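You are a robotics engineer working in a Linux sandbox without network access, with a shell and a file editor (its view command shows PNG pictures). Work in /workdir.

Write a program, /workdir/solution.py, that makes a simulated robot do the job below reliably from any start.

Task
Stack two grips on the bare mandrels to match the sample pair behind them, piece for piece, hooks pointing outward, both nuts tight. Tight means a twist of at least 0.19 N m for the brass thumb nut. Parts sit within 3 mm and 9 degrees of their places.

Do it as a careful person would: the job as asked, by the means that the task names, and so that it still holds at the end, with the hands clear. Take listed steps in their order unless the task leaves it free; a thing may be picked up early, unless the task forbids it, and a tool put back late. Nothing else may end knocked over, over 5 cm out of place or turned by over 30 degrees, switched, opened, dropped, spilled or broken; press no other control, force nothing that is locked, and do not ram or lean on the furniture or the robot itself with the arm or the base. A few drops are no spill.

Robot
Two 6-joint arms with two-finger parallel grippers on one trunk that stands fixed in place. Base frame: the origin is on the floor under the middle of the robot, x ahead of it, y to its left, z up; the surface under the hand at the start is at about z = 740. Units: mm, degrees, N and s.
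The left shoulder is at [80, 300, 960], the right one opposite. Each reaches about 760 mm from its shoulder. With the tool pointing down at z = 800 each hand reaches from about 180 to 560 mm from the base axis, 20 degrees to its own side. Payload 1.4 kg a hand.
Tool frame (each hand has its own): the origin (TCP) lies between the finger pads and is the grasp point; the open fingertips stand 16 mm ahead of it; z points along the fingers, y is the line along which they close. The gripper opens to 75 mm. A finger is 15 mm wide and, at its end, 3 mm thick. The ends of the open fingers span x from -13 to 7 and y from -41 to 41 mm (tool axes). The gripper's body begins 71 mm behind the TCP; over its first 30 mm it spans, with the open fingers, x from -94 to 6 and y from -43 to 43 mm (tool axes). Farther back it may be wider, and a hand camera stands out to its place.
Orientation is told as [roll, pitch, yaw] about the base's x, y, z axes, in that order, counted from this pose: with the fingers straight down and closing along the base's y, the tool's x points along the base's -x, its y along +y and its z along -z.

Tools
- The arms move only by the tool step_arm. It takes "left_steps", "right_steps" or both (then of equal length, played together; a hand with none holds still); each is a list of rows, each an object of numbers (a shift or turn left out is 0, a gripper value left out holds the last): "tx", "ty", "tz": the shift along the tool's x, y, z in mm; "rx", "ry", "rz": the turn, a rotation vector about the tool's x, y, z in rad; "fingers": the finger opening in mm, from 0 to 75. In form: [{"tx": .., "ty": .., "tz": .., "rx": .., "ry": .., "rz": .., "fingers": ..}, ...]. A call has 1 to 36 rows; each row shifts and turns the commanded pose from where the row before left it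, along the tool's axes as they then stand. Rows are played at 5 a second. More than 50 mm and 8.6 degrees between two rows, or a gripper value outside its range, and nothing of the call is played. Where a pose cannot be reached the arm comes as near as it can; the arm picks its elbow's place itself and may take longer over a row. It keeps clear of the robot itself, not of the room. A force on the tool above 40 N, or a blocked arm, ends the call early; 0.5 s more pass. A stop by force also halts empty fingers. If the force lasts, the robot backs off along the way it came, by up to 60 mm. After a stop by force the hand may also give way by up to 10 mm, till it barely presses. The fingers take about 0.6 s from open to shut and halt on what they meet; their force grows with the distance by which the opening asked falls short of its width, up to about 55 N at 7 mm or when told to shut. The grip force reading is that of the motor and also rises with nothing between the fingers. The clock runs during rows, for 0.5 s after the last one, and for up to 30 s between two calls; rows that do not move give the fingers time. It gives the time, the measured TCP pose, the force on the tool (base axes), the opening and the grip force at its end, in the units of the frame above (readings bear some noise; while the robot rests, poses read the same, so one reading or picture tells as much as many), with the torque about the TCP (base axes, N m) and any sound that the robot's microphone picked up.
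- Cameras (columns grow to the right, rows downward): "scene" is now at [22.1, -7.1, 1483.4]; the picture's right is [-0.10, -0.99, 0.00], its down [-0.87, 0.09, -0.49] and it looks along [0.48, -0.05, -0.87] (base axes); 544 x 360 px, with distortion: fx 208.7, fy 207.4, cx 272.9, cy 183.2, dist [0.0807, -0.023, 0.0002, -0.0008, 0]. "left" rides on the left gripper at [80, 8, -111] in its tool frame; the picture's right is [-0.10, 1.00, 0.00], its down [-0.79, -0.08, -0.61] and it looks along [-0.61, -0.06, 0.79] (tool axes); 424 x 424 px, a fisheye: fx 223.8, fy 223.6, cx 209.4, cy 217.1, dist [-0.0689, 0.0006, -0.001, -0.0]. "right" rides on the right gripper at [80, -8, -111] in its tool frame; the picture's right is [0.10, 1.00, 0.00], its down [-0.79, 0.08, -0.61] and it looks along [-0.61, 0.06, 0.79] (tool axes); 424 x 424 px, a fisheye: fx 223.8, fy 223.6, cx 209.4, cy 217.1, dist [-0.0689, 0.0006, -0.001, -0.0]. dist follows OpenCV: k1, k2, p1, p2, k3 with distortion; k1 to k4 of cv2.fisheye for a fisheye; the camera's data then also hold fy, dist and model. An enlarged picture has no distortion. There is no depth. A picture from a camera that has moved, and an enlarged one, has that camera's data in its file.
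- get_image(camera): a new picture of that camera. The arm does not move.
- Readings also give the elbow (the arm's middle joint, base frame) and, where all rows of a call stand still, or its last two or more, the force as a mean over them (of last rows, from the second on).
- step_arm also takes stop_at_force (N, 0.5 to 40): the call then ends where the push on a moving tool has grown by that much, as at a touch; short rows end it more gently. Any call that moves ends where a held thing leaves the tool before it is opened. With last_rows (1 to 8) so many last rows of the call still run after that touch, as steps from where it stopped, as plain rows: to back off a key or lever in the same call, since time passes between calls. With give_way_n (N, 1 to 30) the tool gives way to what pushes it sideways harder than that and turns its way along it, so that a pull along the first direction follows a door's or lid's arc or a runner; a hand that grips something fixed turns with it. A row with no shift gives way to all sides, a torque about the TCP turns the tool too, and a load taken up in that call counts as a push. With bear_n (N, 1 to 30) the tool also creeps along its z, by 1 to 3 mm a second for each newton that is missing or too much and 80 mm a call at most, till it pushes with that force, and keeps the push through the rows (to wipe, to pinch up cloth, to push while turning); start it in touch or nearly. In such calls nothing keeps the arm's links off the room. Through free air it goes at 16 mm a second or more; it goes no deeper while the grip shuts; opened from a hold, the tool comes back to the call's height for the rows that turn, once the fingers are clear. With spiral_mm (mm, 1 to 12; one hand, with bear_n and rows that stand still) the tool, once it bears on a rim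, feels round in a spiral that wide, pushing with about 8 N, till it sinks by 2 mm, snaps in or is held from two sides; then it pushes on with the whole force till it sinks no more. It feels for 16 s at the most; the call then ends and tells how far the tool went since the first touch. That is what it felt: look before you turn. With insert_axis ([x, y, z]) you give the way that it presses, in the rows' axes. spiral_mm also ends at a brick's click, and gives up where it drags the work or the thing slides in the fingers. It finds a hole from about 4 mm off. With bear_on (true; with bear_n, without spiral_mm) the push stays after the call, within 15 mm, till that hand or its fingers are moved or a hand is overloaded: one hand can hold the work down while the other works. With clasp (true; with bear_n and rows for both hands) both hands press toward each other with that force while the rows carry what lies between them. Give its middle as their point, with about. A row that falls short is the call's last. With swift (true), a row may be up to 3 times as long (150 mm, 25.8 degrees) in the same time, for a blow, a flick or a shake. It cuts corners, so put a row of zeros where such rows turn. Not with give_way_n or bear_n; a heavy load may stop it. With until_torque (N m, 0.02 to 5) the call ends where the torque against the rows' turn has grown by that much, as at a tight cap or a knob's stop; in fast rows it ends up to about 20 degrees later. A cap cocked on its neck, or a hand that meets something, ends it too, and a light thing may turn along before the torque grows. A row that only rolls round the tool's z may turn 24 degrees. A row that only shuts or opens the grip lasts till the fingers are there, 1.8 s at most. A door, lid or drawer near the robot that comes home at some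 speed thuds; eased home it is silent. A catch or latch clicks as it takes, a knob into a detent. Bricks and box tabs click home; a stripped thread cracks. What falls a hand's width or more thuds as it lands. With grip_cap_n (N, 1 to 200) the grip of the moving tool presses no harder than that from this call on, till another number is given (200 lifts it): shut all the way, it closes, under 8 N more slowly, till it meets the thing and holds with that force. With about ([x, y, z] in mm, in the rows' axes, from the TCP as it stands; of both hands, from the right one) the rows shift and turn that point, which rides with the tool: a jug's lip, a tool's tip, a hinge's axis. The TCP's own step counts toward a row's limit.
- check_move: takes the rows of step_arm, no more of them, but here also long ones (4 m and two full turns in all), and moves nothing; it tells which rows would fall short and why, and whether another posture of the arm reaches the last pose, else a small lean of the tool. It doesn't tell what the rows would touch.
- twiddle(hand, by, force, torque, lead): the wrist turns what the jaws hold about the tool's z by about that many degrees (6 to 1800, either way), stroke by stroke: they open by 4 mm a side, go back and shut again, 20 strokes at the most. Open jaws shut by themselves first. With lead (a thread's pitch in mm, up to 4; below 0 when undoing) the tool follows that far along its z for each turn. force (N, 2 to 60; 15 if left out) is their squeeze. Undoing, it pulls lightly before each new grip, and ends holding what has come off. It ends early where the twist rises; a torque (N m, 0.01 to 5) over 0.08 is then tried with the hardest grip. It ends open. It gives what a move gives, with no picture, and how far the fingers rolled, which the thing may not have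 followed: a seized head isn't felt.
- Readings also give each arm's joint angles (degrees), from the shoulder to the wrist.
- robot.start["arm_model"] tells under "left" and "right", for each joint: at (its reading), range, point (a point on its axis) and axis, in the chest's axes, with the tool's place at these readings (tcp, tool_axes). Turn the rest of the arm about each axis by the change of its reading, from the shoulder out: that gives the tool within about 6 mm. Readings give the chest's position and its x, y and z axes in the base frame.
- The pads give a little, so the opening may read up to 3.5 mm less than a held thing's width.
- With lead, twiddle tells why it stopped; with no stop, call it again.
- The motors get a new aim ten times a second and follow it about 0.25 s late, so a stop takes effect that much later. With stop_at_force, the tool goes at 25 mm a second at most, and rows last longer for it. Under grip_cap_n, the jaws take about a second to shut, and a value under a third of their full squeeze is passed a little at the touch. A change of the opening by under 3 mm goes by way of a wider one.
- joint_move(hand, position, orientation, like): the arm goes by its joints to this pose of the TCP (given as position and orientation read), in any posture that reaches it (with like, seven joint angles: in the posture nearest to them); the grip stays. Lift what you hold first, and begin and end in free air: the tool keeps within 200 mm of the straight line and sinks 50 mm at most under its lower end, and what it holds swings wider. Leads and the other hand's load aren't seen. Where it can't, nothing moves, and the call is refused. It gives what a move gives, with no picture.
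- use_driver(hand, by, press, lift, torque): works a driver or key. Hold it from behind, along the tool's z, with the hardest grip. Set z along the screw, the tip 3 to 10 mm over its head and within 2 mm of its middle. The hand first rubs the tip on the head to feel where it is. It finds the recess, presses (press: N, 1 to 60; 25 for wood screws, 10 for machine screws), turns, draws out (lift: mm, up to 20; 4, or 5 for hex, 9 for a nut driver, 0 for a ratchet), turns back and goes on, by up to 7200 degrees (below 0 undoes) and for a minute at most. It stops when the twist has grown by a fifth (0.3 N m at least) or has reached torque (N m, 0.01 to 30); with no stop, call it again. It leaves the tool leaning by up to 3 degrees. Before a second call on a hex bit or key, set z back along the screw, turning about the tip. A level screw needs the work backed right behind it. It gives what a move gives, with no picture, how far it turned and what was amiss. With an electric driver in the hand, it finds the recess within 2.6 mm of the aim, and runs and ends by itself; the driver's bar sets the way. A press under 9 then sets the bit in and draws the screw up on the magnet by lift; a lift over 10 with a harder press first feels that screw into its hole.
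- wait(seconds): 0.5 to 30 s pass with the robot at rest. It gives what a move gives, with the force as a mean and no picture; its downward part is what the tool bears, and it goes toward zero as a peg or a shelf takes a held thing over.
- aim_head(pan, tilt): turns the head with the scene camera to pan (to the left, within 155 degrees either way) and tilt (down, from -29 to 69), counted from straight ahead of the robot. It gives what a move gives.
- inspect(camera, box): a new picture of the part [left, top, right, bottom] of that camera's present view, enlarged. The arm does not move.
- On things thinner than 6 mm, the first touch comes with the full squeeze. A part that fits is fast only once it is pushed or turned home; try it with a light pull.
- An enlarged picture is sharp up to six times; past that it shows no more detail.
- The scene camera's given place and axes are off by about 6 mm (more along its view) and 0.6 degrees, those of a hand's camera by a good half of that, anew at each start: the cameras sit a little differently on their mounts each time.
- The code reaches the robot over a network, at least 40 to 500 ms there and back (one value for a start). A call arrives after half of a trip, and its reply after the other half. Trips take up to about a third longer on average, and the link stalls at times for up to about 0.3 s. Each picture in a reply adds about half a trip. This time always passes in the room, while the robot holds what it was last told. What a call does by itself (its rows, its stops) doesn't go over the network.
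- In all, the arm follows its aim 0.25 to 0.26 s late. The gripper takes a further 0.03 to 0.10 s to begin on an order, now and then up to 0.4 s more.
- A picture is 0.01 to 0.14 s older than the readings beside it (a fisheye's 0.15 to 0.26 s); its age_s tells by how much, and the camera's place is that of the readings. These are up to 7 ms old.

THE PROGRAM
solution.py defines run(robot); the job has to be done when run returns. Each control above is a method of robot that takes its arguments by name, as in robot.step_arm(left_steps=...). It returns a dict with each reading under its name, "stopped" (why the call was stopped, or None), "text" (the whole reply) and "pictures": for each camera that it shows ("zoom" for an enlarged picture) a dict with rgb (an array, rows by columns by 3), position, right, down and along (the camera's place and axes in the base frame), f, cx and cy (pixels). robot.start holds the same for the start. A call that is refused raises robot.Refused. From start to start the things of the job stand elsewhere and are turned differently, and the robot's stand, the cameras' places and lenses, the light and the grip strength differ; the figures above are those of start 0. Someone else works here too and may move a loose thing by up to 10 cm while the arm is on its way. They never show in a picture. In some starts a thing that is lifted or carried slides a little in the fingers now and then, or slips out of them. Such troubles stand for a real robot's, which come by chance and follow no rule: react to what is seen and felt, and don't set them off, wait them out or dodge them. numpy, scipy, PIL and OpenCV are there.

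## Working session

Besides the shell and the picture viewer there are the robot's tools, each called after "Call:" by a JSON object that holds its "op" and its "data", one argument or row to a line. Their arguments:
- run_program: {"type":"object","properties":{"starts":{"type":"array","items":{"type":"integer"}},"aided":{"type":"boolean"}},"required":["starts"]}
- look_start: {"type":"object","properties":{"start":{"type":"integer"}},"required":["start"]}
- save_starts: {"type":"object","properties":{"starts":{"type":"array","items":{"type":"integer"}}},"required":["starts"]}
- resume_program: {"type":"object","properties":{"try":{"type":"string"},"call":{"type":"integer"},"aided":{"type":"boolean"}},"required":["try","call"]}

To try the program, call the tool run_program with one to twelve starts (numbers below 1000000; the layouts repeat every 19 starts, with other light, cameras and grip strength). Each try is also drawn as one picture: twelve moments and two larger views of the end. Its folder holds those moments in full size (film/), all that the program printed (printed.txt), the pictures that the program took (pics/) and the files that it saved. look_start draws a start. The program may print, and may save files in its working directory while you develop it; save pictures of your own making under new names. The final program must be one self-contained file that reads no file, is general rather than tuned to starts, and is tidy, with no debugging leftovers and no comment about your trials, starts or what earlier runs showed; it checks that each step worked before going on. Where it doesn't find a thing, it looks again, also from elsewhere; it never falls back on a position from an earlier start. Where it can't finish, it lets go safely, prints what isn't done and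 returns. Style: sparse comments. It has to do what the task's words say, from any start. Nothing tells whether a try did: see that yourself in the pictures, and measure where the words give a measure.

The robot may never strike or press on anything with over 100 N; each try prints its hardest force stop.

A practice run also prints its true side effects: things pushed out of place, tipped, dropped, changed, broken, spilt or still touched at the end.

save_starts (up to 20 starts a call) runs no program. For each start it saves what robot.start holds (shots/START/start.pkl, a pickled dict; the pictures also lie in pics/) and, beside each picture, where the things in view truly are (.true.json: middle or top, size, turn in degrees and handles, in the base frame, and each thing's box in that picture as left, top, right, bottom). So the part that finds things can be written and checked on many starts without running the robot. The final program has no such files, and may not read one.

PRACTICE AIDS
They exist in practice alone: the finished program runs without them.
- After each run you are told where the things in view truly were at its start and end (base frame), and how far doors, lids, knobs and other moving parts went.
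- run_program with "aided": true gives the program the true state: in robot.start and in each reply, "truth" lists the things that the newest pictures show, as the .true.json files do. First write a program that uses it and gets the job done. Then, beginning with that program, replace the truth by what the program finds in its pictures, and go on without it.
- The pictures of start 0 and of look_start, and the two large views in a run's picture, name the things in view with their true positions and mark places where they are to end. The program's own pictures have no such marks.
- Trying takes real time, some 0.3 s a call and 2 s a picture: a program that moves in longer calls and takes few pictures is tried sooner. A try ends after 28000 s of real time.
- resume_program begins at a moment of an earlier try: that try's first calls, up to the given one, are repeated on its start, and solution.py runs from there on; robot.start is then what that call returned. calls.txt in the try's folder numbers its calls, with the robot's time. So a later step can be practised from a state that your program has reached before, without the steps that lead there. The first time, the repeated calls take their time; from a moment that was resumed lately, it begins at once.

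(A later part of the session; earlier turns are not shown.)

```bash
cd /workdir && cat src/a_geom.py src/x_dev.py src/x_slip.py src/x_go.py lg.sh summ.py; ls runs | tail -5; ls runs/032*
```

```text
import collections
import copy
import functools
import heapq
import itertools
import math

import cv2
import numpy as np
from scipy import ndimage, optimize, spatial
from scipy.spatial.transform import Rotation

SIDES = {"left": 1.0, "right": -1.0}
UP = np.array([0.0, 0.0, 1.0])
DOWN_TOOL = np.diag([-1.0, 1.0, -1.0])


# ---------------------------------------------------------------- geometry

def rot(axis, deg):
    c, s = math.cos(math.radians(deg)), math.sin(math.radians(deg))
    if axis == "x":
        return np.array([[1, 0, 0], [0, c, -s], [0, s, c]])
    if axis == "y":
        return np.array([[c, 0, s], [0, 1, 0], [-s, 0, c]])
    return np.array([[c, -s, 0], [s, c, 0], [0, 0, 1]])


def expm(v):
    return cv2.Rodrigues(np.asarray(v, float).reshape(3, 1))[0]


def logm(R):
    return Rotation.from_matrix(R).as_rotvec()


def pose(R=None, p=(0, 0, 0)):
    T = np.eye(4)
    if R is not None:
        T[:3, :3] = R
    T[:3, 3] = p
    return T


def squared(R):
    u, _, vt = np.linalg.svd(R)
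    return u @ vt


def inv(T):
    return pose(T[:3, :3].T, -T[:3, :3].T @ T[:3, 3])


def apply(T, pts):
    return np.asarray(pts, float) @ T[:3, :3].T + T[:3, 3]


def shifted(T, d):
    return pose(T[:3, :3], T[:3, 3] + d)


def unit(v):
    v = np.asarray(v, float)
    return v / (np.linalg.norm(v, axis=-1, keepdims=True) + 1e-12)


def wrap(a, period=360.0):
    return (a + period / 2) % period - period / 2


def angle_between(Ra, Rb):
    return math.degrees(np.linalg.norm(logm(Ra.T @ Rb)))


def alike(A, B, distance, angle):
    return np.linalg.norm((A - B)[:3, 3]) < distance and angle_between(A[:3, :3], B[:3, :3]) < angle


def yaw_of(T):
    return math.degrees(math.atan2(T[1, 0], T[0, 0]))


def heading_of(T):
    """The level direction square to a pose's y axis."""
    return math.degrees(math.atan2(-T[0, 1], T[1, 1]))


def tilt_of(T):
    return math.degrees(math.acos(np.clip(T[2, 2], -1, 1)))


def tool_axes(heading, lean=0.0):
    """Fingers down, then leant by `lean` toward `heading`; they close across the heading."""
    return rot("z", heading) @ rot("y", -lean) @ DOWN_TOOL


# -------------------------------------------------------------- kinematics

UPPER, FORE, WRIST = 264.0, math.hypot(60.0, 245.0), 74.0
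FORE_BEND = math.degrees(math.atan2(60.0, 245.0))
HAND = np.array([44.0, 0.0, 166.3])
Q_LOW = np.array([-148.0, -38.0, 2.0, -88.0, 2.0, -118.0])
Q_HIGH = np.array([173.0, 118.0, 165.0, 88.0, 178.0, 118.0])


def chain(side, q):
    """Tool pose, and a point and the axis of each of the six joints."""
    s = -SIDES[side]
    p0 = np.array([60.0, -300.0 * s, 960.0])
    R = rot("z", s * q[0])
    across = R[:, 1]
    p1 = p0 + 20.0 * R[:, 0]
    R = R @ rot("y", q[1])
    p2 = p1 + UPPER * R[:, 2]
    R = R @ rot("y", q[2])
    p3 = p2 + R @ [-60.0, 0.0, 245.0]
    R = R @ rot("y", q[3])
    p4 = p3 + WRIST * R[:, 2]
    a4 = s * R[:, 0]
    R = R @ rot("x", s * (q[4] - 90.0)) @ rot("z", s * q[5])
    return (pose(R, p4 + R @ HAND), np.array([p0, p1, p2, p3, p4, p4]),
            np.array([s * UP, across, across, across, a4, s * R[:, 2]]))


def joints_for(side, T):
    """Joint angles for a tool pose, elbow up, and the arm's spare length in mm."""
    s = -SIDES[side]
    R = T[:3, :3]
    w = T[:3, 3] - R @ HAND - [60.0, -300.0 * s, 960.0]
    turn = math.degrees(math.atan2(w[1], w[0]))
    L = rot("z", -turn) @ R
    swing = -math.degrees(math.asin(max(-1.0, min(1.0, L[1, 2]))))
    pitch = math.degrees(math.atan2(L[0, 2], L[2, 2])) % 360.0
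    roll = math.degrees(math.atan2(L[1, 0], L[1, 1]))
    r = math.hypot(w[0], w[1]) - 20.0 - WRIST * math.sin(math.radians(pitch))
    h = w[2] - WRIST * math.cos(math.radians(pitch))
    d = math.hypot(r, h)
    bend = math.acos(max(-1.0, min(1.0, (d * d - UPPER ** 2 - FORE ** 2) / (2 * UPPER * FORE))))
    lift = math.degrees(math.atan2(r, h) - math.atan2(FORE * math.sin(bend), UPPER + FORE * math.cos(bend)))
    elbow = math.degrees(bend) + FORE_BEND
    return np.array([s * turn, lift, elbow, pitch - lift - elbow, 90.0 + s * swing, s * roll]), UPPER + FORE - d


def wrist_room(q):
    """How much farther the wrist bends; that is the less, the more the arm is stretched."""
    return 79 + 0.2 * (q[2] - q[1]) - q[3]


def reach_margin(side, T):
    """Distance to the nearest limit, in degrees of a joint or mm of stretch."""
    q, spare = joints_for(side, T)
    return min(spare, (q - Q_LOW).min(), (Q_HIGH - q).min(), wrist_room(q))


import pickle, time, os, traceback, io
np.set_printoptions(precision=1,suppress=True,linewidth=220)
LAST=[None]; LOGF=open('log.txt','w'); CALLS=[0]; NOW=[0.0]; TRUTH=[None]; NS=[0]; T0=time.time()
_print=print
def log(*a): _print('%4d %6.1f'%(CALLS[0],NOW[0]),*a,file=LOGF,flush=True)
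def print(*a): a[0].startswith('Trouble') or log('PRINT',*a)
def bgr(a): return np.ascontiguousarray(a[:,:,::-1])
def snap(tag,view,items):
    NS[0]+=1; im=bgr((255*(view.rgb/255)**.7).astype(np.uint8))
    for b,T in items:
        for u in view.outline(b,T)[1]: x,y=np.round(u).astype(int); im[y,x]=(0,255,0)
    cv2.putText(im,'%d c%d %s'%(NS[0],CALLS[0],tag),(3,14),0,.45,(0,255,255),1); cv2.imwrite('d%04d.jpg'%NS[0],im,[cv2.IMWRITE_JPEG_QUALITY,85]); return 'd%04d'%NS[0]
class Proxy:
    def __init__(s,r): s.r=r; s.start=r.start; s.Refused=r.Refused
    def __getattr__(s,n):
        f=getattr(s.r,n)
        def g(**k):
            CALLS[0]+=1; r=f(**k); NOW[0]=r.get('t',NOW[0]); TRUTH[0]=r.get('truth') or TRUTH[0]
            LAST[0]=r
            if r.get('sound') or r.get('stopped'): log('   !!',r.get('sound'),r.get('stopped'))
            return r
        return g
def wrapm(cls,name,before=None,after=None):
    f=getattr(cls,name)
    def g(self,*a,**k):
        if before: before(self,*a,**k)
        r=f(self,*a,**k)
        if after: after(r,self,*a,**k)
        return r
    setattr(cls,name,g)
def state(A): return 'T %s lag %s %s F %s Mz %.2f w %.1f'%(A.T[:3,3],A.read[:3,3]-A.aim[:3,3],np.degrees(logm(A.read[:3,:3]@A.aim[:3,:3].T)),A.force,A.torque[2],A.width)+' Q '+' '.join('%.2f'%v for X in (A.read,A.aim) for v in joints_for(A.side,X)[0])
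wrapm(Arm,'play',after=lambda r,A,aims,**k: aims and log('      play',A.side[0],len(aims),state(A)))
FITS=[]
_refine=refine
def refine(views,body,T,*a,**k):
    f=_refine(views,body,T,*a,**k); f.views,f.body=views,body; FITS.append(f); del FITS[:-30]; return f
_locate=locate
LOC=[None]
def locate(*a,**k): LOC[0]=f=_locate(*a,**k); return f
def sd(f): return np.sqrt(np.diag(np.linalg.inv(f.info/9+1e-6*np.eye(6))))
def a_fix(r,B,arm,*a,**k):
    f=FITS[-1]; log('   fixture',r,'%.2f'%f.score,'off',offset(B.plate,f.T),[snap('fix',v,[(f.body,f.T)]) for v in PRE])
PRE=[]
_learn=Arm.learn
def learn(self,fit,*a,**k): return _learn(self,fit,*a,**k)
def a_fix(r,B,arm,*a,**k):
    f=FITS[-1]; log('   fixture',r,'%.2f'%f.score,'off',offset(B.plate,f.T),[snap('fix',v,[(f.body,f.T)]) for v in f.views])
wrapm(Bench,'sight_fixture',after=a_fix)
OLD=[None]
def a_thing(r,B,arm,thing,*a,**k):
    f=REST[0] or LOC[0]; REST[0]=None; log('   see',thing.name,r,'%.2f'%f.score,'' if f is LOC[0] else 'ANY (%.2f)'%LOC[0].score,'tilt %.0f'%tilt_of(f.T),'off',offset(OLD[0],f.T),'->',offset(OLD[0],thing.T)[[0,1,5]],snap(thing.name,f.views[0],[(f.body,f.T)]))
REST=[None]
wrapm(Bench,'any_rest',after=lambda r,*a:REST.__setitem__(0,r))
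wrapm(Bench,'sight_thing',lambda B,arm,thing,*a,**k:OLD.__setitem__(0,thing.T),a_thing)
_held=Hand.sight_held
def sight_held(h,*a,**k):
    H=h.H; LOC[0]=None
    try: return _held(h,*a,**k)
    finally:
        if LOC[0]: log('   held %.2f'%LOC[0].score,'moved',offset(H,h.H),snap('held',LOC[0].views[0],[(h.thing.body,h.arm.T@h.H)]))
Hand.sight_held=sight_held
wrapm(Hand,'pick',lambda h,g:log('PICK',h.side,g.thing.name,g.thing.T[:2,3],'%.0f'%yaw_of(g.thing.T),'TUMBLE'*(type(g) is Tumble),g.style,g.play,'way',g.way))
wrapm(Hand,'put',lambda h,*a:log('PUT',h.thing.name),lambda r,h,*a:log('   put at',h.bench.things[-1].T[:2,3],'tilt %.0f'%tilt_of(h.bench.things[-1].T),h.bench.things[-1].sure))
wrapm(Hand,'thread',lambda h,s:log('THREAD',h.thing.name,s.side),lambda r,h,s:log('   threaded',r))
wrapm(Hand,'sink',after=lambda r,h,s,*a,**k:log('   sunk',r,h.off_tip(s)))
wrapm(TipGuess,'best',after=lambda r,g:log('   aside',r))
wrapm(TipGuess,'missed',lambda g,a:log('   MISS',a))
wrapm(Hand,'catch_tip',after=lambda r,h,s,*a:log('   caught',r,h.off_tip(s)))
def a_piece(r,B,v,s):
    f=FITS[-2]; log('   piece',s.kinds[s.count],'gain %.0f'%r,'%.2f'%f.score,snap('piece',f.views[0],[(f.body,f.T)]))
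wrapm(Bench,'next_piece_gain',after=a_piece)
wrapm(Hand,'screw',lambda h,s,*a:log('SCREW',h.side,s.side,a))
wrapm(Hand,'drag',lambda h,t,*a:log('DRAG',h.side,t.name,a[0][:3,3],a[1][:3,3]))
wrapm(Trouble,'__init__',lambda e,m:log('TROUBLE',m))
wrapm(Hand,'let_go',lambda h:log('   let go',h.thing and (h.arm.T@h.H)[:3,3]))
wrapm(Arm,'correct',after=lambda r,A,T,*a,**k:log('      corr',A.T[:3,3]-T[:3,3]))
wrapm(Hand,'stroke',after=lambda r,h,s,*a:log('   stroke',r,'gap %.2f'%s.nut_gap))
wrapm(Hand,'twist',after=lambda r,h,s,*a:log('   TWIST %.2f'%r))
def brief(ts): return [(t.name,*t.middle[:2].astype(int).tolist(),int(t.merit),*(['tilt %.0f'%tilt_of(t.T)]*(not t.upright)),*(['plate']*bool(t.upright and t.T[2,3]>745))) for t in ts]
wrapm(Bench,'survey',after=lambda r,B,f:log('SURVEY',len(B.things),'missing',list(B.missing().elements()),brief(t for t in B.things if not t.sure or not f),'TRUTH',odd()))
def odd(): return [(t['name'],*map(int,t['centre']),t['tilt']) for t in TRUTH[0] or [] if t['tilt']%180>5 or 741<t['foot_top_z'][0] and not any(np.linalg.norm(t['centre'][:2]-s.foot[:2,3])<22 for s in JOB[0].bench.stacks)]
JOB=[None]
wrapm(Job,'__init__',lambda j,r:JOB.__setitem__(0,j))
wrapm(Bench,'take_up',after=lambda r,B,S,least:log('   take up',r,least,brief(g[0] for g in S)))
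wrapm(Bench,'looks_right',after=lambda r,B,s:log('LOOKS RIGHT',r))
_ft=find_things
def find_things(view,fixed,kinds,fallen,on_plates=False):
    r=_ft(view,fixed,kinds,fallen,on_plates)
    if on_plates: keep('find%d'%NS[0],view=vd(view),kinds=kinds,bench=bstate(JOB[0].bench),truth=TRUTH[0]); snap('find',view,[(g[0].body,g[0].T) for g in r])
    return r
def make(cls,d): o=cls.__new__(cls); o.__dict__.update(d); return o
wrapm(Job,'step',lambda j:(keep('step',bench=bstate(j.bench)),log('STEP real %.0f'%(time.time()-T0),[s.count for s in j.bench.stacks])))
def verdict():
    out=[]
    for y in sorted({round(t['centre'][1]/10) for t in TRUTH[0] if 'ferrule' in t['name']}):
        out.append(' '.join('%s%d'%(''.join(w[:2] for w in t['name'].split()[::2]),t['centre'][2]-756) for t in sorted(TRUTH[0],key=lambda t:t['centre'][2]) if abs(t['centre'][1]-10*y)<20 and t['centre'][2]>760))
    return out
def vd(v): return dict(png=cv2.imencode('.png',v.rgb.astype(np.uint8))[1],lens=v.lens.__dict__,C=v.C,screens=v.screens)
def keep(tag,**k): pickle.dump(k,open('k%04d_%s.pkl'%(CALLS[0],tag),'wb'))
def bstate(B): return dict(plate=B.plate,sample=B.sample,stacks=[s.__dict__ for s in B.stacks],samples=[s.__dict__ for s in B.samples],things=[(t.kind,t.T) for t in B.things])
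_zoom=Arm.zoom
ZOOM=[None]
def zoom(A,*a,**k):
    v=_zoom(A,*a,**k); ZOOM[0]=vd(v); return v
Arm.zoom=zoom
wrapm(Bench,'sight_thing',after=lambda r,B,arm,t,reach:keep('thing',view=ZOOM[0],kind=t.kind,T0=OLD[0],reach=reach,ok=r,bench=bstate(B),truth=TRUTH[0]))
H0=[None]
wrapm(Hand,'sight_held',lambda h:H0.__setitem__(0,h.H),lambda r,h:keep('held',view=ZOOM[0],kind=h.thing.kind,H0=H0[0],H=h.H,T=h.arm.T,width=h.arm.width,truth=TRUTH[0]))

RNG=np.random.default_rng(int(os.getcwd().split('start')[-1]) if 'start' in os.getcwd() else 0); SLIPS=[]
_travel=Hand.travel
def travel(h,T):
    if h.thing and T[2,3]>880 and len(SLIPS)<6 and SLIPS.count(h.thing.kind)<1 and RNG.random()<(0.2 if h.thing.shape=='ring' else 0.55):
        SLIPS.append(h.thing.kind); arm=h.arm; h.leave()
        if arm.lag>12 or not arm.aim_known: arm.jump(arm.T)
        P=paced(route(h.bench.room(),h.side,arm.T,T,h.balls(),True),arm.T,34); n=min(int(len(P)*RNG.uniform(.3,1.15)),len(P))
        arm.follow(P[:n]); log('SLIP injected',h.thing.name,(arm.T@h.H)[:3,3],n,len(P)); arm.opening=arm.width+6; arm.follow(P[n:n+2] or [T]); arm.set_fingers(0.)
        if n<len(P): raise Trouble('injected')
        return
    _travel(h,T)
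Hand.travel=travel

_run=run
def run(robot):
    robot=Proxy(robot); log(os.getcwd())
    try: _run(robot)
    except Exception: log('CRASH',traceback.format_exc())
    log('END real %.0f'%(time.time()-T0),[(s.count,s.tight) for s in JOB[0].bench.stacks])
#!/bin/bash
# lg.sh run start from to [all]
awk -v a=$3 -v b=$4 '$1+0>=a && $1+0<=b' runs/$1_start$2/log.txt | { if [ -z "$5" ]; then grep -v -E " play | corr "; else cat; fi; } | sed -E 's/ Q .*//; s/ +/ /g; s/\[ /[/g; s/^ ?([0-9]+) [0-9.]+/\1/; s/array//g; s/; the commanded.*//' | cut -c1-${W:-120}
import sys,glob,re,collections
for d in sorted(glob.glob('runs/%s_start*'%sys.argv[1])):
    if len(sys.argv)>2 and d.split('start')[1] not in sys.argv[2:]: continue
    L=open(d+'/log.txt').read().splitlines()
    c=lambda p:sum(p in l for l in L)
    print('==',d[5:],'picks',c('PICK'),'puts',c('PUT'),'thread',c('THREAD'),'miss',c('MISS'),'stuck',c('sunk False'),'strokes',c('stroke'),'drag',c('DRAG'),'|',L[-1][:80])
    seen=collections.OrderedDict()
    for l in L:
        if 'TROUBLE' in l or 'CRASH' in l or ('!!' in l and 'torque' not in l) or 'threaded False' in l or re.match(r'\w*Error',l):
            seen.setdefault(l[12:].strip()[:110],[]).append(l[:4].strip())
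    for k,v in seen.items(): print('    ',k,'@',','.join(v[:6]),'x%d'%len(v) if len(v)>6 else '')
032_start51
032_start52
032_start53
032_start54
032_start55
runs/032_start50:
calls.txt
d0001.jpg
d0002.jpg
d0003.jpg
d0004.jpg
d0005.jpg
d0006.jpg
d0007.jpg
d0008.jpg
d0009.jpg
d0010.jpg
d0011.jpg
d0012.jpg
d0013.jpg
d0014.jpg
d0015.jpg
d0016.jpg
d0017.jpg
d0018.jpg
d0019.jpg
d0020.jpg
d0021.jpg
d0022.jpg
d0023.jpg
d0024.jpg
d0025.jpg
d0026.jpg
d0027.jpg
d0028.jpg
d0029.jpg
d0030.jpg
d0031.jpg
d0032.jpg
d0033.jpg
d0034.jpg
d0035.jpg
d0036.jpg
d0037.jpg
d0038.jpg
d0039.jpg
d0040.jpg
d0041.jpg
d0042.jpg
d0043.jpg
d0044.jpg
d0045.jpg
d0046.jpg
d0047.jpg
d0048.jpg
d0049.jpg
d0050.jpg
d0051.jpg
d0052.jpg
d0053.jpg
d0054.jpg
d0055.jpg
d0056.jpg
d0057.jpg
d0058.jpg
d0059.jpg
d0060.jpg
d0061.jpg
d0062.jpg
d0063.jpg
d0064.jpg
d0065.jpg
d0066.jpg
d0067.jpg
d0068.jpg
d0069.jpg
d0070.jpg
d0071.jpg
d0072.jpg
d0073.jpg
d0074.jpg
d0075.jpg
d0076.jpg
d0077.jpg
d0078.jpg
d0079.jpg
d0080.jpg
d0081.jpg
d0082.jpg
d0083.jpg
d0084.jpg
d0085.jpg
d0086.jpg
d0087.jpg
d0088.jpg
d0089.jpg
d0090.jpg
d0091.jpg
d0092.jpg
d0093.jpg
d0094.jpg
d0095.jpg
d0096.jpg
d0097.jpg
d0098.jpg
d0099.jpg
d0100.jpg
d0101.jpg
d0102.jpg
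d0103.jpg
d0104.jpg
d0105.jpg
d0106.jpg
d0107.jpg
d0108.jpg
d0109.jpg
d0110.jpg
d0111.jpg
d0112.jpg
d0113.jpg
d0114.jpg
d0115.jpg
d0116.jpg
d0117.jpg
d0118.jpg
d0119.jpg
d0120.jpg
d0121.jpg
d0122.jpg
d0123.jpg
d0124.jpg
< truncated lines 428-2640 >
k0740_step.pkl
k0742_thing.pkl
k0744_thing.pkl
k0750_held.pkl
k0752_held.pkl
k0756_step.pkl
k0758_thing.pkl
k0760_thing.pkl
k0766_held.pkl
k0768_held.pkl
k0771_held.pkl
k0781_held.pkl
k0791_held.pkl
k0801_step.pkl
k0803_thing.pkl
k0805_thing.pkl
k0809_held.pkl
k0811_held.pkl
k0814_held.pkl
k0824_held.pkl
k0836_step.pkl
k0838_thing.pkl
k0840_thing.pkl
k0849_held.pkl
k0861_find207.pkl
k0861_find209.pkl
k0861_find211.pkl
k0861_find213.pkl
k0861_find215.pkl
k0861_find217.pkl
k0863_find219.pkl
k0865_find221.pkl
k0865_step.pkl
k0868_thing.pkl
k0870_thing.pkl
k0875_held.pkl
k0877_held.pkl
k0881_step.pkl
k0884_thing.pkl
k0886_thing.pkl
k0894_held.pkl
k0896_held.pkl
k0899_held.pkl
k0909_held.pkl
k0919_held.pkl
k0929_held.pkl
k0939_held.pkl
k0949_held.pkl
k0959_held.pkl
k0969_held.pkl
k0979_held.pkl
k0989_held.pkl
k1002_step.pkl
k1005_step.pkl
k1005_thing.pkl
k1008_thing.pkl
k1014_step.pkl
k1017_step.pkl
k1017_thing.pkl
k1019_thing.pkl
k1021_thing.pkl
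k1031_find268.pkl
k1031_find269.pkl
k1031_find270.pkl
k1031_find271.pkl
k1031_find272.pkl
k1031_find273.pkl
k1033_find274.pkl
k1033_step.pkl
k1035_thing.pkl
k1037_thing.pkl
k1041_held.pkl
k1043_held.pkl
k1047_step.pkl
k1050_thing.pkl
k1052_thing.pkl
k1059_held.pkl
k1061_held.pkl
k1064_held.pkl
k1074_held.pkl
k1084_held.pkl
k1092_step.pkl
k1094_step.pkl
k1094_thing.pkl
k1098_thing.pkl
k1102_step.pkl
k1104_thing.pkl
k1114_find298.pkl
k1114_find300.pkl
k1114_find302.pkl
k1114_find304.pkl
k1114_find306.pkl
k1114_find308.pkl
k1116_find310.pkl
k1118_find312.pkl
k1118_step.pkl
k1120_thing.pkl
k1123_thing.pkl
k1129_held.pkl
k1131_held.pkl
k1133_held.pkl
k1135_held.pkl
k1139_step.pkl
k1141_thing.pkl
k1144_thing.pkl
k1152_held.pkl
k1154_held.pkl
k1157_held.pkl
k1167_held.pkl
k1177_held.pkl
k1187_held.pkl
k1197_held.pkl
k1207_held.pkl
k1217_held.pkl
k1227_held.pkl
k1237_held.pkl
k1247_held.pkl
k1258_held.pkl
k1262_step.pkl
k1264_thing.pkl
k1266_thing.pkl
k1275_held.pkl
k1277_held.pkl
k1280_held.pkl
k1290_held.pkl
k1300_held.pkl
k1310_held.pkl
k1320_held.pkl
k1330_held.pkl
k1340_held.pkl
k1353_step.pkl
k1355_thing.pkl
k1357_thing.pkl
k1366_held.pkl
k1368_held.pkl
k1372_step.pkl
k1374_thing.pkl
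k1376_thing.pkl
k1385_held.pkl
k1387_held.pkl
k1390_held.pkl
k1400_held.pkl
k1410_held.pkl
k1420_held.pkl
k1433_step.pkl
k1436_thing.pkl
k1438_thing.pkl
k1445_held.pkl
k1447_held.pkl
k1451_step.pkl
k1454_thing.pkl
k1456_thing.pkl
k1462_held.pkl
k1464_held.pkl
k1467_held.pkl
k1477_held.pkl
k1483_held.pkl
k1493_held.pkl
k1503_held.pkl
k1513_held.pkl
k1521_held.pkl
k1531_held.pkl
k1541_held.pkl
k1551_held.pkl
k1562_held.pkl
k1566_step.pkl
k1568_thing.pkl
k1570_thing.pkl
k1579_held.pkl
k1591_step.pkl
k1594_thing.pkl
k1596_thing.pkl
k1603_held.pkl
k1605_held.pkl
k1609_step.pkl
k1612_thing.pkl
k1614_thing.pkl
k1623_held.pkl
k1625_held.pkl
k1628_held.pkl
k1638_held.pkl
k1648_held.pkl
k1658_held.pkl
k1668_held.pkl
k1678_held.pkl
k1688_held.pkl
k1698_held.pkl
k1711_step.pkl
k1713_thing.pkl
k1715_thing.pkl
k1721_held.pkl
k1724_held.pkl
k1727_held.pkl
k1732_held.pkl
k1736_held.pkl
k1740_step.pkl
k1742_thing.pkl
k1744_thing.pkl
k1748_held.pkl
k1750_held.pkl
k1753_held.pkl
k1763_held.pkl
k1771_held.pkl
k1778_held.pkl
k1784_held.pkl
k1790_held.pkl
k1798_held.pkl
k1803_held.pkl
k1815_step.pkl
log.txt
pics
printed.txt
solution.py

runs/032_start54:
calls.txt
d0001.jpg
d0002.jpg
d0003.jpg
d0004.jpg
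d0005.jpg
d0006.jpg
d0007.jpg
d0008.jpg
d0009.jpg
d0010.jpg
d0011.jpg
d0012.jpg
d0013.jpg
d0014.jpg
d0015.jpg
d0016.jpg
d0017.jpg
d0018.jpg
d0019.jpg
d0020.jpg
d0021.jpg
d0022.jpg
d0023.jpg
d0024.jpg
d0025.jpg
d0026.jpg
d0027.jpg
d0028.jpg
d0029.jpg
d0030.jpg
d0031.jpg
d0032.jpg
d0033.jpg
d0034.jpg
d0035.jpg
d0036.jpg
d0037.jpg
d0038.jpg
d0039.jpg
d0040.jpg
d0041.jpg
d0042.jpg
d0043.jpg
d0044.jpg
d0045.jpg
d0046.jpg
d0047.jpg
d0048.jpg
d0049.jpg
d0050.jpg
d0051.jpg
d0052.jpg
d0053.jpg
d0054.jpg
d0055.jpg
d0056.jpg
d0057.jpg
d0058.jpg
d0059.jpg
d0060.jpg
d0061.jpg
d0062.jpg
d0063.jpg
d0064.jpg
d0065.jpg
d0066.jpg
d0067.jpg
d0068.jpg
d0069.jpg
d0070.jpg
d0071.jpg
d0072.jpg
d0073.jpg
d0074.jpg
d0075.jpg
d0076.jpg
d0077.jpg
d0078.jpg
d0079.jpg
d0080.jpg
d0081.jpg
d0082.jpg
d0083.jpg
d0084.jpg
d0085.jpg
d0086.jpg
d0087.jpg
d0088.jpg
d0089.jpg
d0090.jpg
d0091.jpg
d0092.jpg
d0093.jpg
d0094.jpg
d0095.jpg
d0096.jpg
d0097.jpg
d0098.jpg
d0099.jpg
d0100.jpg
d0101.jpg
d0102.jpg
d0103.jpg
d0104.jpg
d0105.jpg
d0106.jpg
d0107.jpg
d0108.jpg
d0109.jpg
d0110.jpg
d0111.jpg
d0112.jpg
d0113.jpg
d0114.jpg
d0115.jpg
d0116.jpg
d0117.jpg
d0118.jpg
d0119.jpg
d0120.jpg
d0121.jpg
d0122.jpg
d0123.jpg
d0124.jpg
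d0125.jpg
d0126.jpg
d0127.jpg
d0128.jpg
d0129.jpg
d0130.jpg
d0131.jpg
d0132.jpg
d0133.jpg
d0134.jpg
d0135.jpg
d0136.jpg
d0137.jpg
d0138.jpg
d0139.jpg
d0140.jpg
d0141.jpg
d0142.jpg
d0143.jpg
d0144.jpg
d0145.jpg
d0146.jpg
d0147.jpg
d0148.jpg
d0149.jpg
d0150.jpg
d0151.jpg
d0152.jpg
d0153.jpg
d0154.jpg
d0155.jpg
d0156.jpg
d0157.jpg
d0158.jpg
d0159.jpg
d0160.jpg
d0161.jpg
d0162.jpg
d0163.jpg
d0164.jpg
d0165.jpg
d0166.jpg
d0167.jpg
d0168.jpg
d0169.jpg
d0170.jpg
d0171.jpg
d0172.jpg
d0173.jpg
d0174.jpg
d0175.jpg
d0176.jpg
d0177.jpg
d0178.jpg
d0179.jpg
d0180.jpg
d0181.jpg
d0182.jpg
d0183.jpg
d0184.jpg
d0185.jpg
d0186.jpg
d0187.jpg
d0188.jpg
d0189.jpg
d0190.jpg
d0191.jpg
d0192.jpg
d0193.jpg
d0194.jpg
d0195.jpg
d0196.jpg
d0197.jpg
d0198.jpg
d0199.jpg
d0200.jpg
d0201.jpg
d0202.jpg
d0203.jpg
d0204.jpg
d0205.jpg
d0206.jpg
d0207.jpg
d0208.jpg
d0209.jpg
d0210.jpg
d0211.jpg
d0212.jpg
d0213.jpg
d0214.jpg
d0215.jpg
d0216.jpg
d0217.jpg
d0218.jpg
d0219.jpg
d0220.jpg
d0221.jpg
d0222.jpg
d0223.jpg
d0224.jpg
d0225.jpg
d0226.jpg
d0227.jpg
d0228.jpg
d0229.jpg
d0230.jpg
d0231.jpg
d0232.jpg
d0233.jpg
d0234.jpg
d0235.jpg
d0236.jpg
d0237.jpg
d0238.jpg
d0239.jpg
d0240.jpg
d0241.jpg
d0242.jpg
d0243.jpg
d0244.jpg
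d0245.jpg
d0246.jpg
d0247.jpg
d0248.jpg
d0249.jpg
d0250.jpg
d0251.jpg
d0252.jpg
d0253.jpg
d0254.jpg
d0255.jpg
d0256.jpg
d0257.jpg
d0258.jpg
d0259.jpg
d0260.jpg
d0261.jpg
d0262.jpg
d0263.jpg
d0264.jpg
d0265.jpg
d0266.jpg
d0267.jpg
d0268.jpg
d0269.jpg
d0270.jpg
d0271.jpg
d0272.jpg
d0273.jpg
d0274.jpg
d0275.jpg
d0276.jpg
d0277.jpg
d0278.jpg
d0279.jpg
d0280.jpg
d0281.jpg
d0282.jpg
d0283.jpg
d0284.jpg
d0285.jpg
d0286.jpg
film
film.png
k0027_step.pkl
k0030_thing.pkl
k0033_thing.pkl
k0037_held.pkl
k0050_step.pkl
k0052_thing.pkl
k0054_thing.pkl
k0058_held.pkl
k0060_held.pkl
k0063_held.pkl
k0076_step.pkl
k0078_thing.pkl
k0080_thing.pkl
k0084_held.pkl
k0097_find22.pkl
k0097_find24.pkl
k0097_step.pkl
k0099_thing.pkl
k0101_thing.pkl
k0114_step.pkl
k0116_step.pkl
k0116_thing.pkl
k0118_thing.pkl
k0120_thing.pkl
k0135_find30.pkl
k0135_find32.pkl
k0135_step.pkl
k0137_thing.pkl
k0139_thing.pkl
k0154_step.pkl
k0156_step.pkl
k0156_thing.pkl
k0158_thing.pkl
k0160_thing.pkl
k0165_held.pkl
k0167_held.pkl
k0171_step.pkl
k0173_thing.pkl
k0175_thing.pkl
k0180_held.pkl
k0182_held.pkl
k0185_held.pkl
k0198_step.pkl
k0201_thing.pkl
k0210_step.pkl
k0212_thing.pkl
k0215_thing.pkl
k0220_held.pkl
k0222_held.pkl
k0226_step.pkl
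k0229_thing.pkl
k0232_thing.pkl
k0236_held.pkl
k0249_find58.pkl
k0249_find60.pkl
k0249_find62.pkl
k0249_find64.pkl
k0249_find66.pkl
k0249_find68.pkl
k0251_find70.pkl
k0253_find72.pkl
k0255_find74.pkl
k0255_step.pkl
k0257_thing.pkl
k0260_thing.pkl
k0266_held.pkl
k0268_held.pkl
k0272_step.pkl
k0274_thing.pkl
k0276_thing.pkl
k0282_held.pkl
k0284_held.pkl
k0287_held.pkl
k0295_step.pkl
k0297_thing.pkl
k0299_thing.pkl
k0305_held.pkl
k0307_held.pkl
k0310_held.pkl
k0318_step.pkl
k0320_thing.pkl
k0322_thing.pkl
k0329_held.pkl
k0331_held.pkl
k0335_step.pkl
k0338_thing.pkl
k0341_thing.pkl
k0345_held.pkl
k0361_step.pkl
k0363_thing.pkl
k0366_thing.pkl
k0372_held.pkl
k0374_held.pkl
k0378_step.pkl
k0380_thing.pkl
k0382_thing.pkl
k0387_held.pkl
k0389_held.pkl
k0392_held.pkl
k0401_step.pkl
k0403_thing.pkl
k0405_thing.pkl
k0409_held.pkl
k0411_held.pkl
k0414_held.pkl
k0425_step.pkl
k0428_thing.pkl
k0431_thing.pkl
k0436_held.pkl
k0448_step.pkl
k0450_thing.pkl
k0453_thing.pkl
k0460_held.pkl
k0462_held.pkl
k0465_held.pkl
k0475_held.pkl
k0486_step.pkl
k0488_thing.pkl
k0490_thing.pkl
k0494_held.pkl
k0496_held.pkl
k0499_held.pkl
k0508_step.pkl
k0511_thing.pkl
k0513_thing.pkl
k0519_held.pkl
k0522_held.pkl
k0526_step.pkl
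k0528_thing.pkl
k0531_thing.pkl
k0536_held.pkl
k0538_held.pkl
k0541_held.pkl
k0551_step.pkl
k0554_thing.pkl
k0557_thing.pkl
k0562_held.pkl
k0574_step.pkl
k0576_thing.pkl
k0578_thing.pkl
k0584_held.pkl
k0586_held.pkl
k0589_held.pkl
k0596_step.pkl
k0598_thing.pkl
k0600_thing.pkl
k0607_held.pkl
k0609_held.pkl
k0612_held.pkl
k0623_step.pkl
k0626_thing.pkl
k0629_thing.pkl
k0633_held.pkl
k0635_held.pkl
k0638_held.pkl
k0648_held.pkl
k0654_held.pkl
k0663_step.pkl
k0798_step.pkl
k0802_thing.pkl
k0804_thing.pkl
k0812_held.pkl
k0814_held.pkl
k0818_step.pkl
k0823_thing.pkl
k0826_thing.pkl
k0833_held.pkl
k0835_held.pkl
k0838_held.pkl
k0847_step.pkl
k0849_thing.pkl
k0851_thing.pkl
k0855_held.pkl
k0857_held.pkl
k0860_held.pkl
k0869_step.pkl
k0871_thing.pkl
k0874_thing.pkl
k0882_held.pkl
k0884_held.pkl
k0887_held.pkl
k0895_step.pkl
k0899_thing.pkl
k0901_thing.pkl
k0908_held.pkl
k0910_held.pkl
k0914_step.pkl
k0918_thing.pkl
k0921_thing.pkl
k0926_held.pkl
k0928_held.pkl
k0931_held.pkl
k0939_step.pkl
k0942_thing.pkl
k0945_thing.pkl
k0950_held.pkl
k0952_held.pkl
k0956_step.pkl
k0959_thing.pkl
k0961_thing.pkl
k0967_held.pkl
k0969_held.pkl
k0972_held.pkl
k0982_held.pkl
k0992_held.pkl
k0999_held.pkl
k1009_held.pkl
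k1021_step.pkl
log.txt
pics
printed.txt
solution.py

runs/032_start55:
calls.txt
d0001.jpg
d0002.jpg
d0003.jpg
d0004.jpg
d0005.jpg
d0006.jpg
d0007.jpg
d0008.jpg
d0009.jpg
d0010.jpg
d0011.jpg
d0012.jpg
d0013.jpg
d0014.jpg
d0015.jpg
d0016.jpg
d0017.jpg
d0018.jpg
d0019.jpg
d0020.jpg
d0021.jpg
d0022.jpg
d0023.jpg
d0024.jpg
d0025.jpg
d0026.jpg
d0027.jpg
d0028.jpg
d0029.jpg
d0030.jpg
d0031.jpg
d0032.jpg
d0033.jpg
d0034.jpg
d0035.jpg
d0036.jpg
d0037.jpg
d0038.jpg
d0039.jpg
d0040.jpg
d0041.jpg
d0042.jpg
d0043.jpg
d0044.jpg
d0045.jpg
d0046.jpg
d0047.jpg
d0048.jpg
d0049.jpg
d0050.jpg
d0051.jpg
d0052.jpg
d0053.jpg
d0054.jpg
d0055.jpg
d0056.jpg
d0057.jpg
d0058.jpg
d0059.jpg
d0060.jpg
d0061.jpg
d0062.jpg
d0063.jpg
d0064.jpg
d0065.jpg
d0066.jpg
d0067.jpg
d0068.jpg
d0069.jpg
d0070.jpg
d0071.jpg
d0072.jpg
d0073.jpg
d0074.jpg
d0075.jpg
d0076.jpg
d0077.jpg
d0078.jpg
d0079.jpg
d0080.jpg
d0081.jpg
d0082.jpg
d0083.jpg
d0084.jpg
d0085.jpg
d0086.jpg
d0087.jpg
d0088.jpg
d0089.jpg
d0090.jpg
d0091.jpg
d0092.jpg
d0093.jpg
d0094.jpg
d0095.jpg
d0096.jpg
d0097.jpg
d0098.jpg
d0099.jpg
d0100.jpg
d0101.jpg
d0102.jpg
d0103.jpg
d0104.jpg
d0105.jpg
d0106.jpg
d0107.jpg
d0108.jpg
d0109.jpg
d0110.jpg
d0111.jpg
d0112.jpg
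d0113.jpg
d0114.jpg
d0115.jpg
d0116.jpg
d0117.jpg
d0118.jpg
d0119.jpg
d0120.jpg
d0121.jpg
d0122.jpg
d0123.jpg
d0124.jpg
d0125.jpg
d0126.jpg
d0127.jpg
d0128.jpg
d0129.jpg
d0130.jpg
d0131.jpg
d0132.jpg
d0133.jpg
d0134.jpg
d0135.jpg
d0136.jpg
d0137.jpg
d0138.jpg
d0139.jpg
d0140.jpg
d0141.jpg
d0142.jpg
d0143.jpg
d0144.jpg
d0145.jpg
d0146.jpg
d0147.jpg
d0148.jpg
d0149.jpg
d0150.jpg
d0151.jpg
d0152.jpg
d0153.jpg
d0154.jpg
d0155.jpg
d0156.jpg
d0157.jpg
d0158.jpg
d0159.jpg
d0160.jpg
d0161.jpg
d0162.jpg
d0163.jpg
d0164.jpg
d0165.jpg
d0166.jpg
d0167.jpg
d0168.jpg
d0169.jpg
d0170.jpg
d0171.jpg
d0172.jpg
d0173.jpg
d0174.jpg
d0175.jpg
d0176.jpg
d0177.jpg
d0178.jpg
d0179.jpg
d0180.jpg
d0181.jpg
d0182.jpg
d0183.jpg
d0184.jpg
d0185.jpg
d0186.jpg
d0187.jpg
d0188.jpg
d0189.jpg
d0190.jpg
d0191.jpg
d0192.jpg
d0193.jpg
d0194.jpg
d0195.jpg
d0196.jpg
d0197.jpg
d0198.jpg
d0199.jpg
d0200.jpg
d0201.jpg
d0202.jpg
d0203.jpg
d0204.jpg
d0205.jpg
d0206.jpg
d0207.jpg
d0208.jpg
d0209.jpg
d0210.jpg
d0211.jpg
d0212.jpg
d0213.jpg
d0214.jpg
d0215.jpg
d0216.jpg
d0217.jpg
d0218.jpg
d0219.jpg
d0220.jpg
d0221.jpg
d0222.jpg
d0223.jpg
d0224.jpg
d0225.jpg
d0226.jpg
d0227.jpg
d0228.jpg
d0229.jpg
d0230.jpg
d0231.jpg
d0232.jpg
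d0233.jpg
d0234.jpg
d0235.jpg
d0236.jpg
d0237.jpg
d0238.jpg
d0239.jpg
d0240.jpg
d0241.jpg
d0242.jpg
d0243.jpg
d0244.jpg
d0245.jpg
d0246.jpg
d0247.jpg
d0248.jpg
d0249.jpg
d0250.jpg
d0251.jpg
d0252.jpg
d0253.jpg
d0254.jpg
film
film.png
k0027_step.pkl
k0030_thing.pkl
k0033_thing.pkl
k0037_held.pkl
k0039_held.pkl
k0043_step.pkl
k0045_thing.pkl
k0048_thing.pkl
k0055_held.pkl
k0057_held.pkl
k0060_held.pkl
k0068_step.pkl
k0071_thing.pkl
k0073_thing.pkl
k0077_held.pkl
k0080_held.pkl
k0083_held.pkl
k0093_step.pkl
k0096_thing.pkl
k0099_thing.pkl
k0105_held.pkl
k0117_step.pkl
k0119_thing.pkl
k0121_thing.pkl
k0126_held.pkl
k0128_held.pkl
k0131_held.pkl
k0140_step.pkl
k0142_thing.pkl
k0144_thing.pkl
k0148_held.pkl
k0150_held.pkl
k0153_held.pkl
k0161_step.pkl
k0163_thing.pkl
k0165_thing.pkl
k0171_held.pkl
k0173_held.pkl
k0177_step.pkl
k0179_thing.pkl
k0181_thing.pkl
k0186_held.pkl
k0188_held.pkl
k0191_held.pkl
k0199_step.pkl
k0201_thing.pkl
k0203_thing.pkl
k0207_held.pkl
k0209_held.pkl
k0213_step.pkl
k0215_thing.pkl
k0217_thing.pkl
k0221_held.pkl
k0223_held.pkl
k0226_held.pkl
k0234_step.pkl
k0236_thing.pkl
k0238_thing.pkl
k0243_held.pkl
k0245_held.pkl
k0248_held.pkl
k0258_step.pkl
k0261_thing.pkl
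k0264_thing.pkl
k0272_held.pkl
k0274_held.pkl
k0278_step.pkl
k0281_thing.pkl
k0283_thing.pkl
k0288_held.pkl
k0301_find100.pkl
k0301_find102.pkl
k0301_find104.pkl
k0301_find106.pkl
k0301_find108.pkl
k0301_find98.pkl
k0303_find110.pkl
k0303_step.pkl
k0305_thing.pkl
k0307_thing.pkl
k0312_held.pkl
k0314_held.pkl
k0318_step.pkl
k0322_thing.pkl
k0325_thing.pkl
k0331_held.pkl
k0333_held.pkl
k0336_held.pkl
k0346_step.pkl
k0348_thing.pkl
k0351_thing.pkl
k0360_held.pkl
k0362_held.pkl
k0365_held.pkl
k0378_step.pkl
k0381_thing.pkl
k0383_thing.pkl
k0389_held.pkl
k0391_held.pkl
k0395_step.pkl
k0398_thing.pkl
k0400_thing.pkl
k0406_held.pkl
k0409_held.pkl
k0412_held.pkl
k0421_step.pkl
k0423_thing.pkl
k0425_thing.pkl
k0430_held.pkl
k0442_step.pkl
k0444_thing.pkl
k0447_thing.pkl
k0451_held.pkl
k0453_held.pkl
k0456_held.pkl
k0466_held.pkl
k0476_held.pkl
k0486_held.pkl
k0496_step.pkl
k0608_step.pkl
k0612_thing.pkl
k0615_thing.pkl
k0623_held.pkl
k0625_held.pkl
k0629_step.pkl
k0632_thing.pkl
k0634_thing.pkl
k0638_held.pkl
k0640_held.pkl
k0643_held.pkl
k0651_step.pkl
k0653_step.pkl
k0653_thing.pkl
k0655_step.pkl
k0655_thing.pkl
k0657_thing.pkl
k0666_step.pkl
k0669_thing.pkl
k0672_thing.pkl
k0676_held.pkl
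k0678_held.pkl
k0682_step.pkl
k0684_thing.pkl
k0687_thing.pkl
k0691_held.pkl
k0707_step.pkl
k0709_thing.pkl
k0711_thing.pkl
k0715_held.pkl
k0717_held.pkl
k0720_held.pkl
k0729_step.pkl
k0731_thing.pkl
k0733_thing.pkl
k0737_held.pkl
k0740_held.pkl
k0744_step.pkl
k0746_thing.pkl
k0748_thing.pkl
k0752_held.pkl
k0754_held.pkl
k0757_held.pkl
k0765_step.pkl
k0767_thing.pkl
k0769_thing.pkl
k0775_held.pkl
k0782_step.pkl
k0785_thing.pkl
k0787_thing.pkl
k0791_held.pkl
k0794_held.pkl
k0798_step.pkl
k0801_thing.pkl
k0804_thing.pkl
k0808_held.pkl
k0810_held.pkl
k0813_held.pkl
k0823_step.pkl
k0826_thing.pkl
k0828_thing.pkl
k0836_held.pkl
k0838_held.pkl
k0842_step.pkl
k0845_thing.pkl
k0847_thing.pkl
k0851_held.pkl
k0853_held.pkl
k0856_held.pkl
k0865_step.pkl
log.txt
pics
printed.txt
solution.py
```

```bash
cd /workdir && W=170 ./lg.sh 032 50 500 720 | grep -v -E "fixture|aside|caught|sunk|piece \(" | head -70
```

```text
502 let go [488.2 -57.9 791.6]
505 threaded True
505 STEP real 1263 [7, 3]
505 PICK right black ring [398. -454.1] 174 (180, 35, 3.0, 0) 10 way (([0., 0., 12.]), ([0. , 0. , 33.2]))
507 see black ring True 0.67 tilt 1 off [2. 2.8 0.3 0.2 -0.7 0.6] -> [1.8 2.5 0.6] d0161
509 see black ring True 0.65 tilt 0 off [-0.7 -0.4 0.3 0.3 -0.4 0.6] -> [-0.7 -0.4 0.6] d0162
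515 held 0.70 moved [0.3 0. 0.4 0.3 -0.7 -0.1] d0163
515 THREAD black ring right
516 SLIP injected black ring [481.6 -362. 818.7] 9 23
518 TROUBLE injected
519 let go [503.1 -313. 841.1]
527 SURVEY 6 missing [('pale', 'short block')] [('black ring', 483, -361, 50), ('brass ring', 746, -260, 49)] TRUTH [('pale grip block', 465, -21, 770, 0)]
527 take up False 24 []
527 take up False 24 []
527 take up False 24 []
527 take up False 24 []
527 take up False 24 []
527 take up False 24 []
529 take up False 24 []
531 take up False 24 []
533 take up False 24 []
535 take up False 24 [('pale short block', 409, -767, 10, 'tilt 91'), ('pale short block', 365, -661, 10, 'tilt 89')]
537 take up False 24 [('pale short block', 409, -767, 10, 'tilt 91'), ('pale short block', 365, -661, 10, 'tilt 89')]
539 take up False 24 [('pale short block', 409, -767, 10, 'tilt 91'), ('pale short block', 365, -661, 10, 'tilt 89')]
541 take up False 24 [('pale short block', 409, -767, 10, 'tilt 91'), ('pale short block', 365, -661, 10, 'tilt 89')]
543 take up False 24 [('pale short block', 409, -767, 10, 'tilt 91'), ('pale short block', 365, -661, 10, 'tilt 89')]
545 take up False 24 [('pale short block', 409, -767, 10, 'tilt 91'), ('pale short block', 365, -661, 10, 'tilt 89'), ('pale short block', 693, 30, 8, 'tilt 93')]
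548 take up False 24 [('pale short block', 409, -767, 10, 'tilt 91'), ('pale short block', 365, -661, 10, 'tilt 89'), ('pale short block', 693, 30, 8, 'tilt 93'), ('pale 
550 take up False 24 [('pale short block', 409, -767, 10, 'tilt 91'), ('pale short block', 365, -661, 10, 'tilt 89'), ('pale short block', 693, 30, 8, 'tilt 93'), ('pale 
552 take up False 24 [('pale short block', 409, -767, 10, 'tilt 91'), ('pale short block', 365, -661, 10, 'tilt 89'), ('pale short block', 693, 30, 8, 'tilt 93'), ('pale 
554 take up False 24 [('pale short block', 409, -767, 10, 'tilt 91'), ('pale short block', 365, -661, 10, 'tilt 89'), ('pale short block', 693, 30, 8, 'tilt 93'), ('pale 
556 take up False 24 [('pale short block', 409, -767, 10, 'tilt 91'), ('pale short block', 365, -661, 10, 'tilt 89'), ('pale short block', 693, 30, 8, 'tilt 93'), ('pale 
558 take up False 24 [('pale short block', 409, -767, 10, 'tilt 91'), ('pale short block', 365, -661, 10, 'tilt 89'), ('pale short block', 693, 30, 8, 'tilt 93'), ('pale 
560 take up False 24 [('pale short block', 409, -767, 10, 'tilt 91'), ('pale short block', 365, -661, 10, 'tilt 89'), ('pale short block', 693, 30, 8, 'tilt 93'), ('pale 
562 take up False 24 [('pale short block', 409, -767, 10, 'tilt 91'), ('pale short block', 365, -661, 10, 'tilt 89'), ('pale short block', 693, 30, 8, 'tilt 93'), ('pale 
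564 take up False 24 [('pale short block', 409, -767, 10, 'tilt 91'), ('pale short block', 365, -661, 10, 'tilt 89'), ('pale short block', 693, 30, 8, 'tilt 93'), ('pale 
564 take up True 8 [('pale short block', 409, -767, 10, 'tilt 91'), ('pale short block', 365, -661, 10, 'tilt 89'), ('pale short block', 693, 30, 8, 'tilt 93'), ('pale sh
564 STEP real 1541 [7, 3]
564 DRAG left pale short block [458. 101.4 804.3] [388. 101.4 804.3]
566 see pale short block False 0.19 tilt 77 off [-6.1 1.7 -8.4 -0.3 2.2 0.6] -> [0. 0. 0.] d0188
566 TROUBLE the pale short block is not where it was
567 let go None
576 SURVEY 6 missing [('pale', 'short block')] [('black ring', 483, -361, 50), ('brass ring', 746, -260, 49)] TRUTH [('pale grip block', 465, -21, 770, 0)]
576 take up False 24 []
576 take up False 24 []
576 take up False 24 []
576 take up False 24 []
576 take up False 24 []
576 take up False 24 []
578 take up False 24 []
580 take up False 24 []
582 take up False 24 []
584 take up False 24 []
587 take up False 24 []
589 take up False 24 []
592 take up False 24 []
594 take up False 24 []
597 take up False 24 []
600 take up False 24 []
602 take up False 24 []
605 take up False 24 []
607 take up False 24 []
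610 take up False 24 []
613 take up False 24 []
615 take up False 24 []
617 take up False 24 [('pale short block', 411, -769, 9, 'tilt 90')]
619 take up False 24 [('pale short block', 411, -769, 9, 'tilt 90')]
619 take up True 8 [('pale short block', 411, -769, 9, 'tilt 90')]
619 STEP real 1808 [7, 3]
619 PICK right black ring [483.2 -361.2] 26 (0, 35, 3.0, 0) 10 way (([0., 0., 12.]), ([0. , 0. , 33.2]))
```

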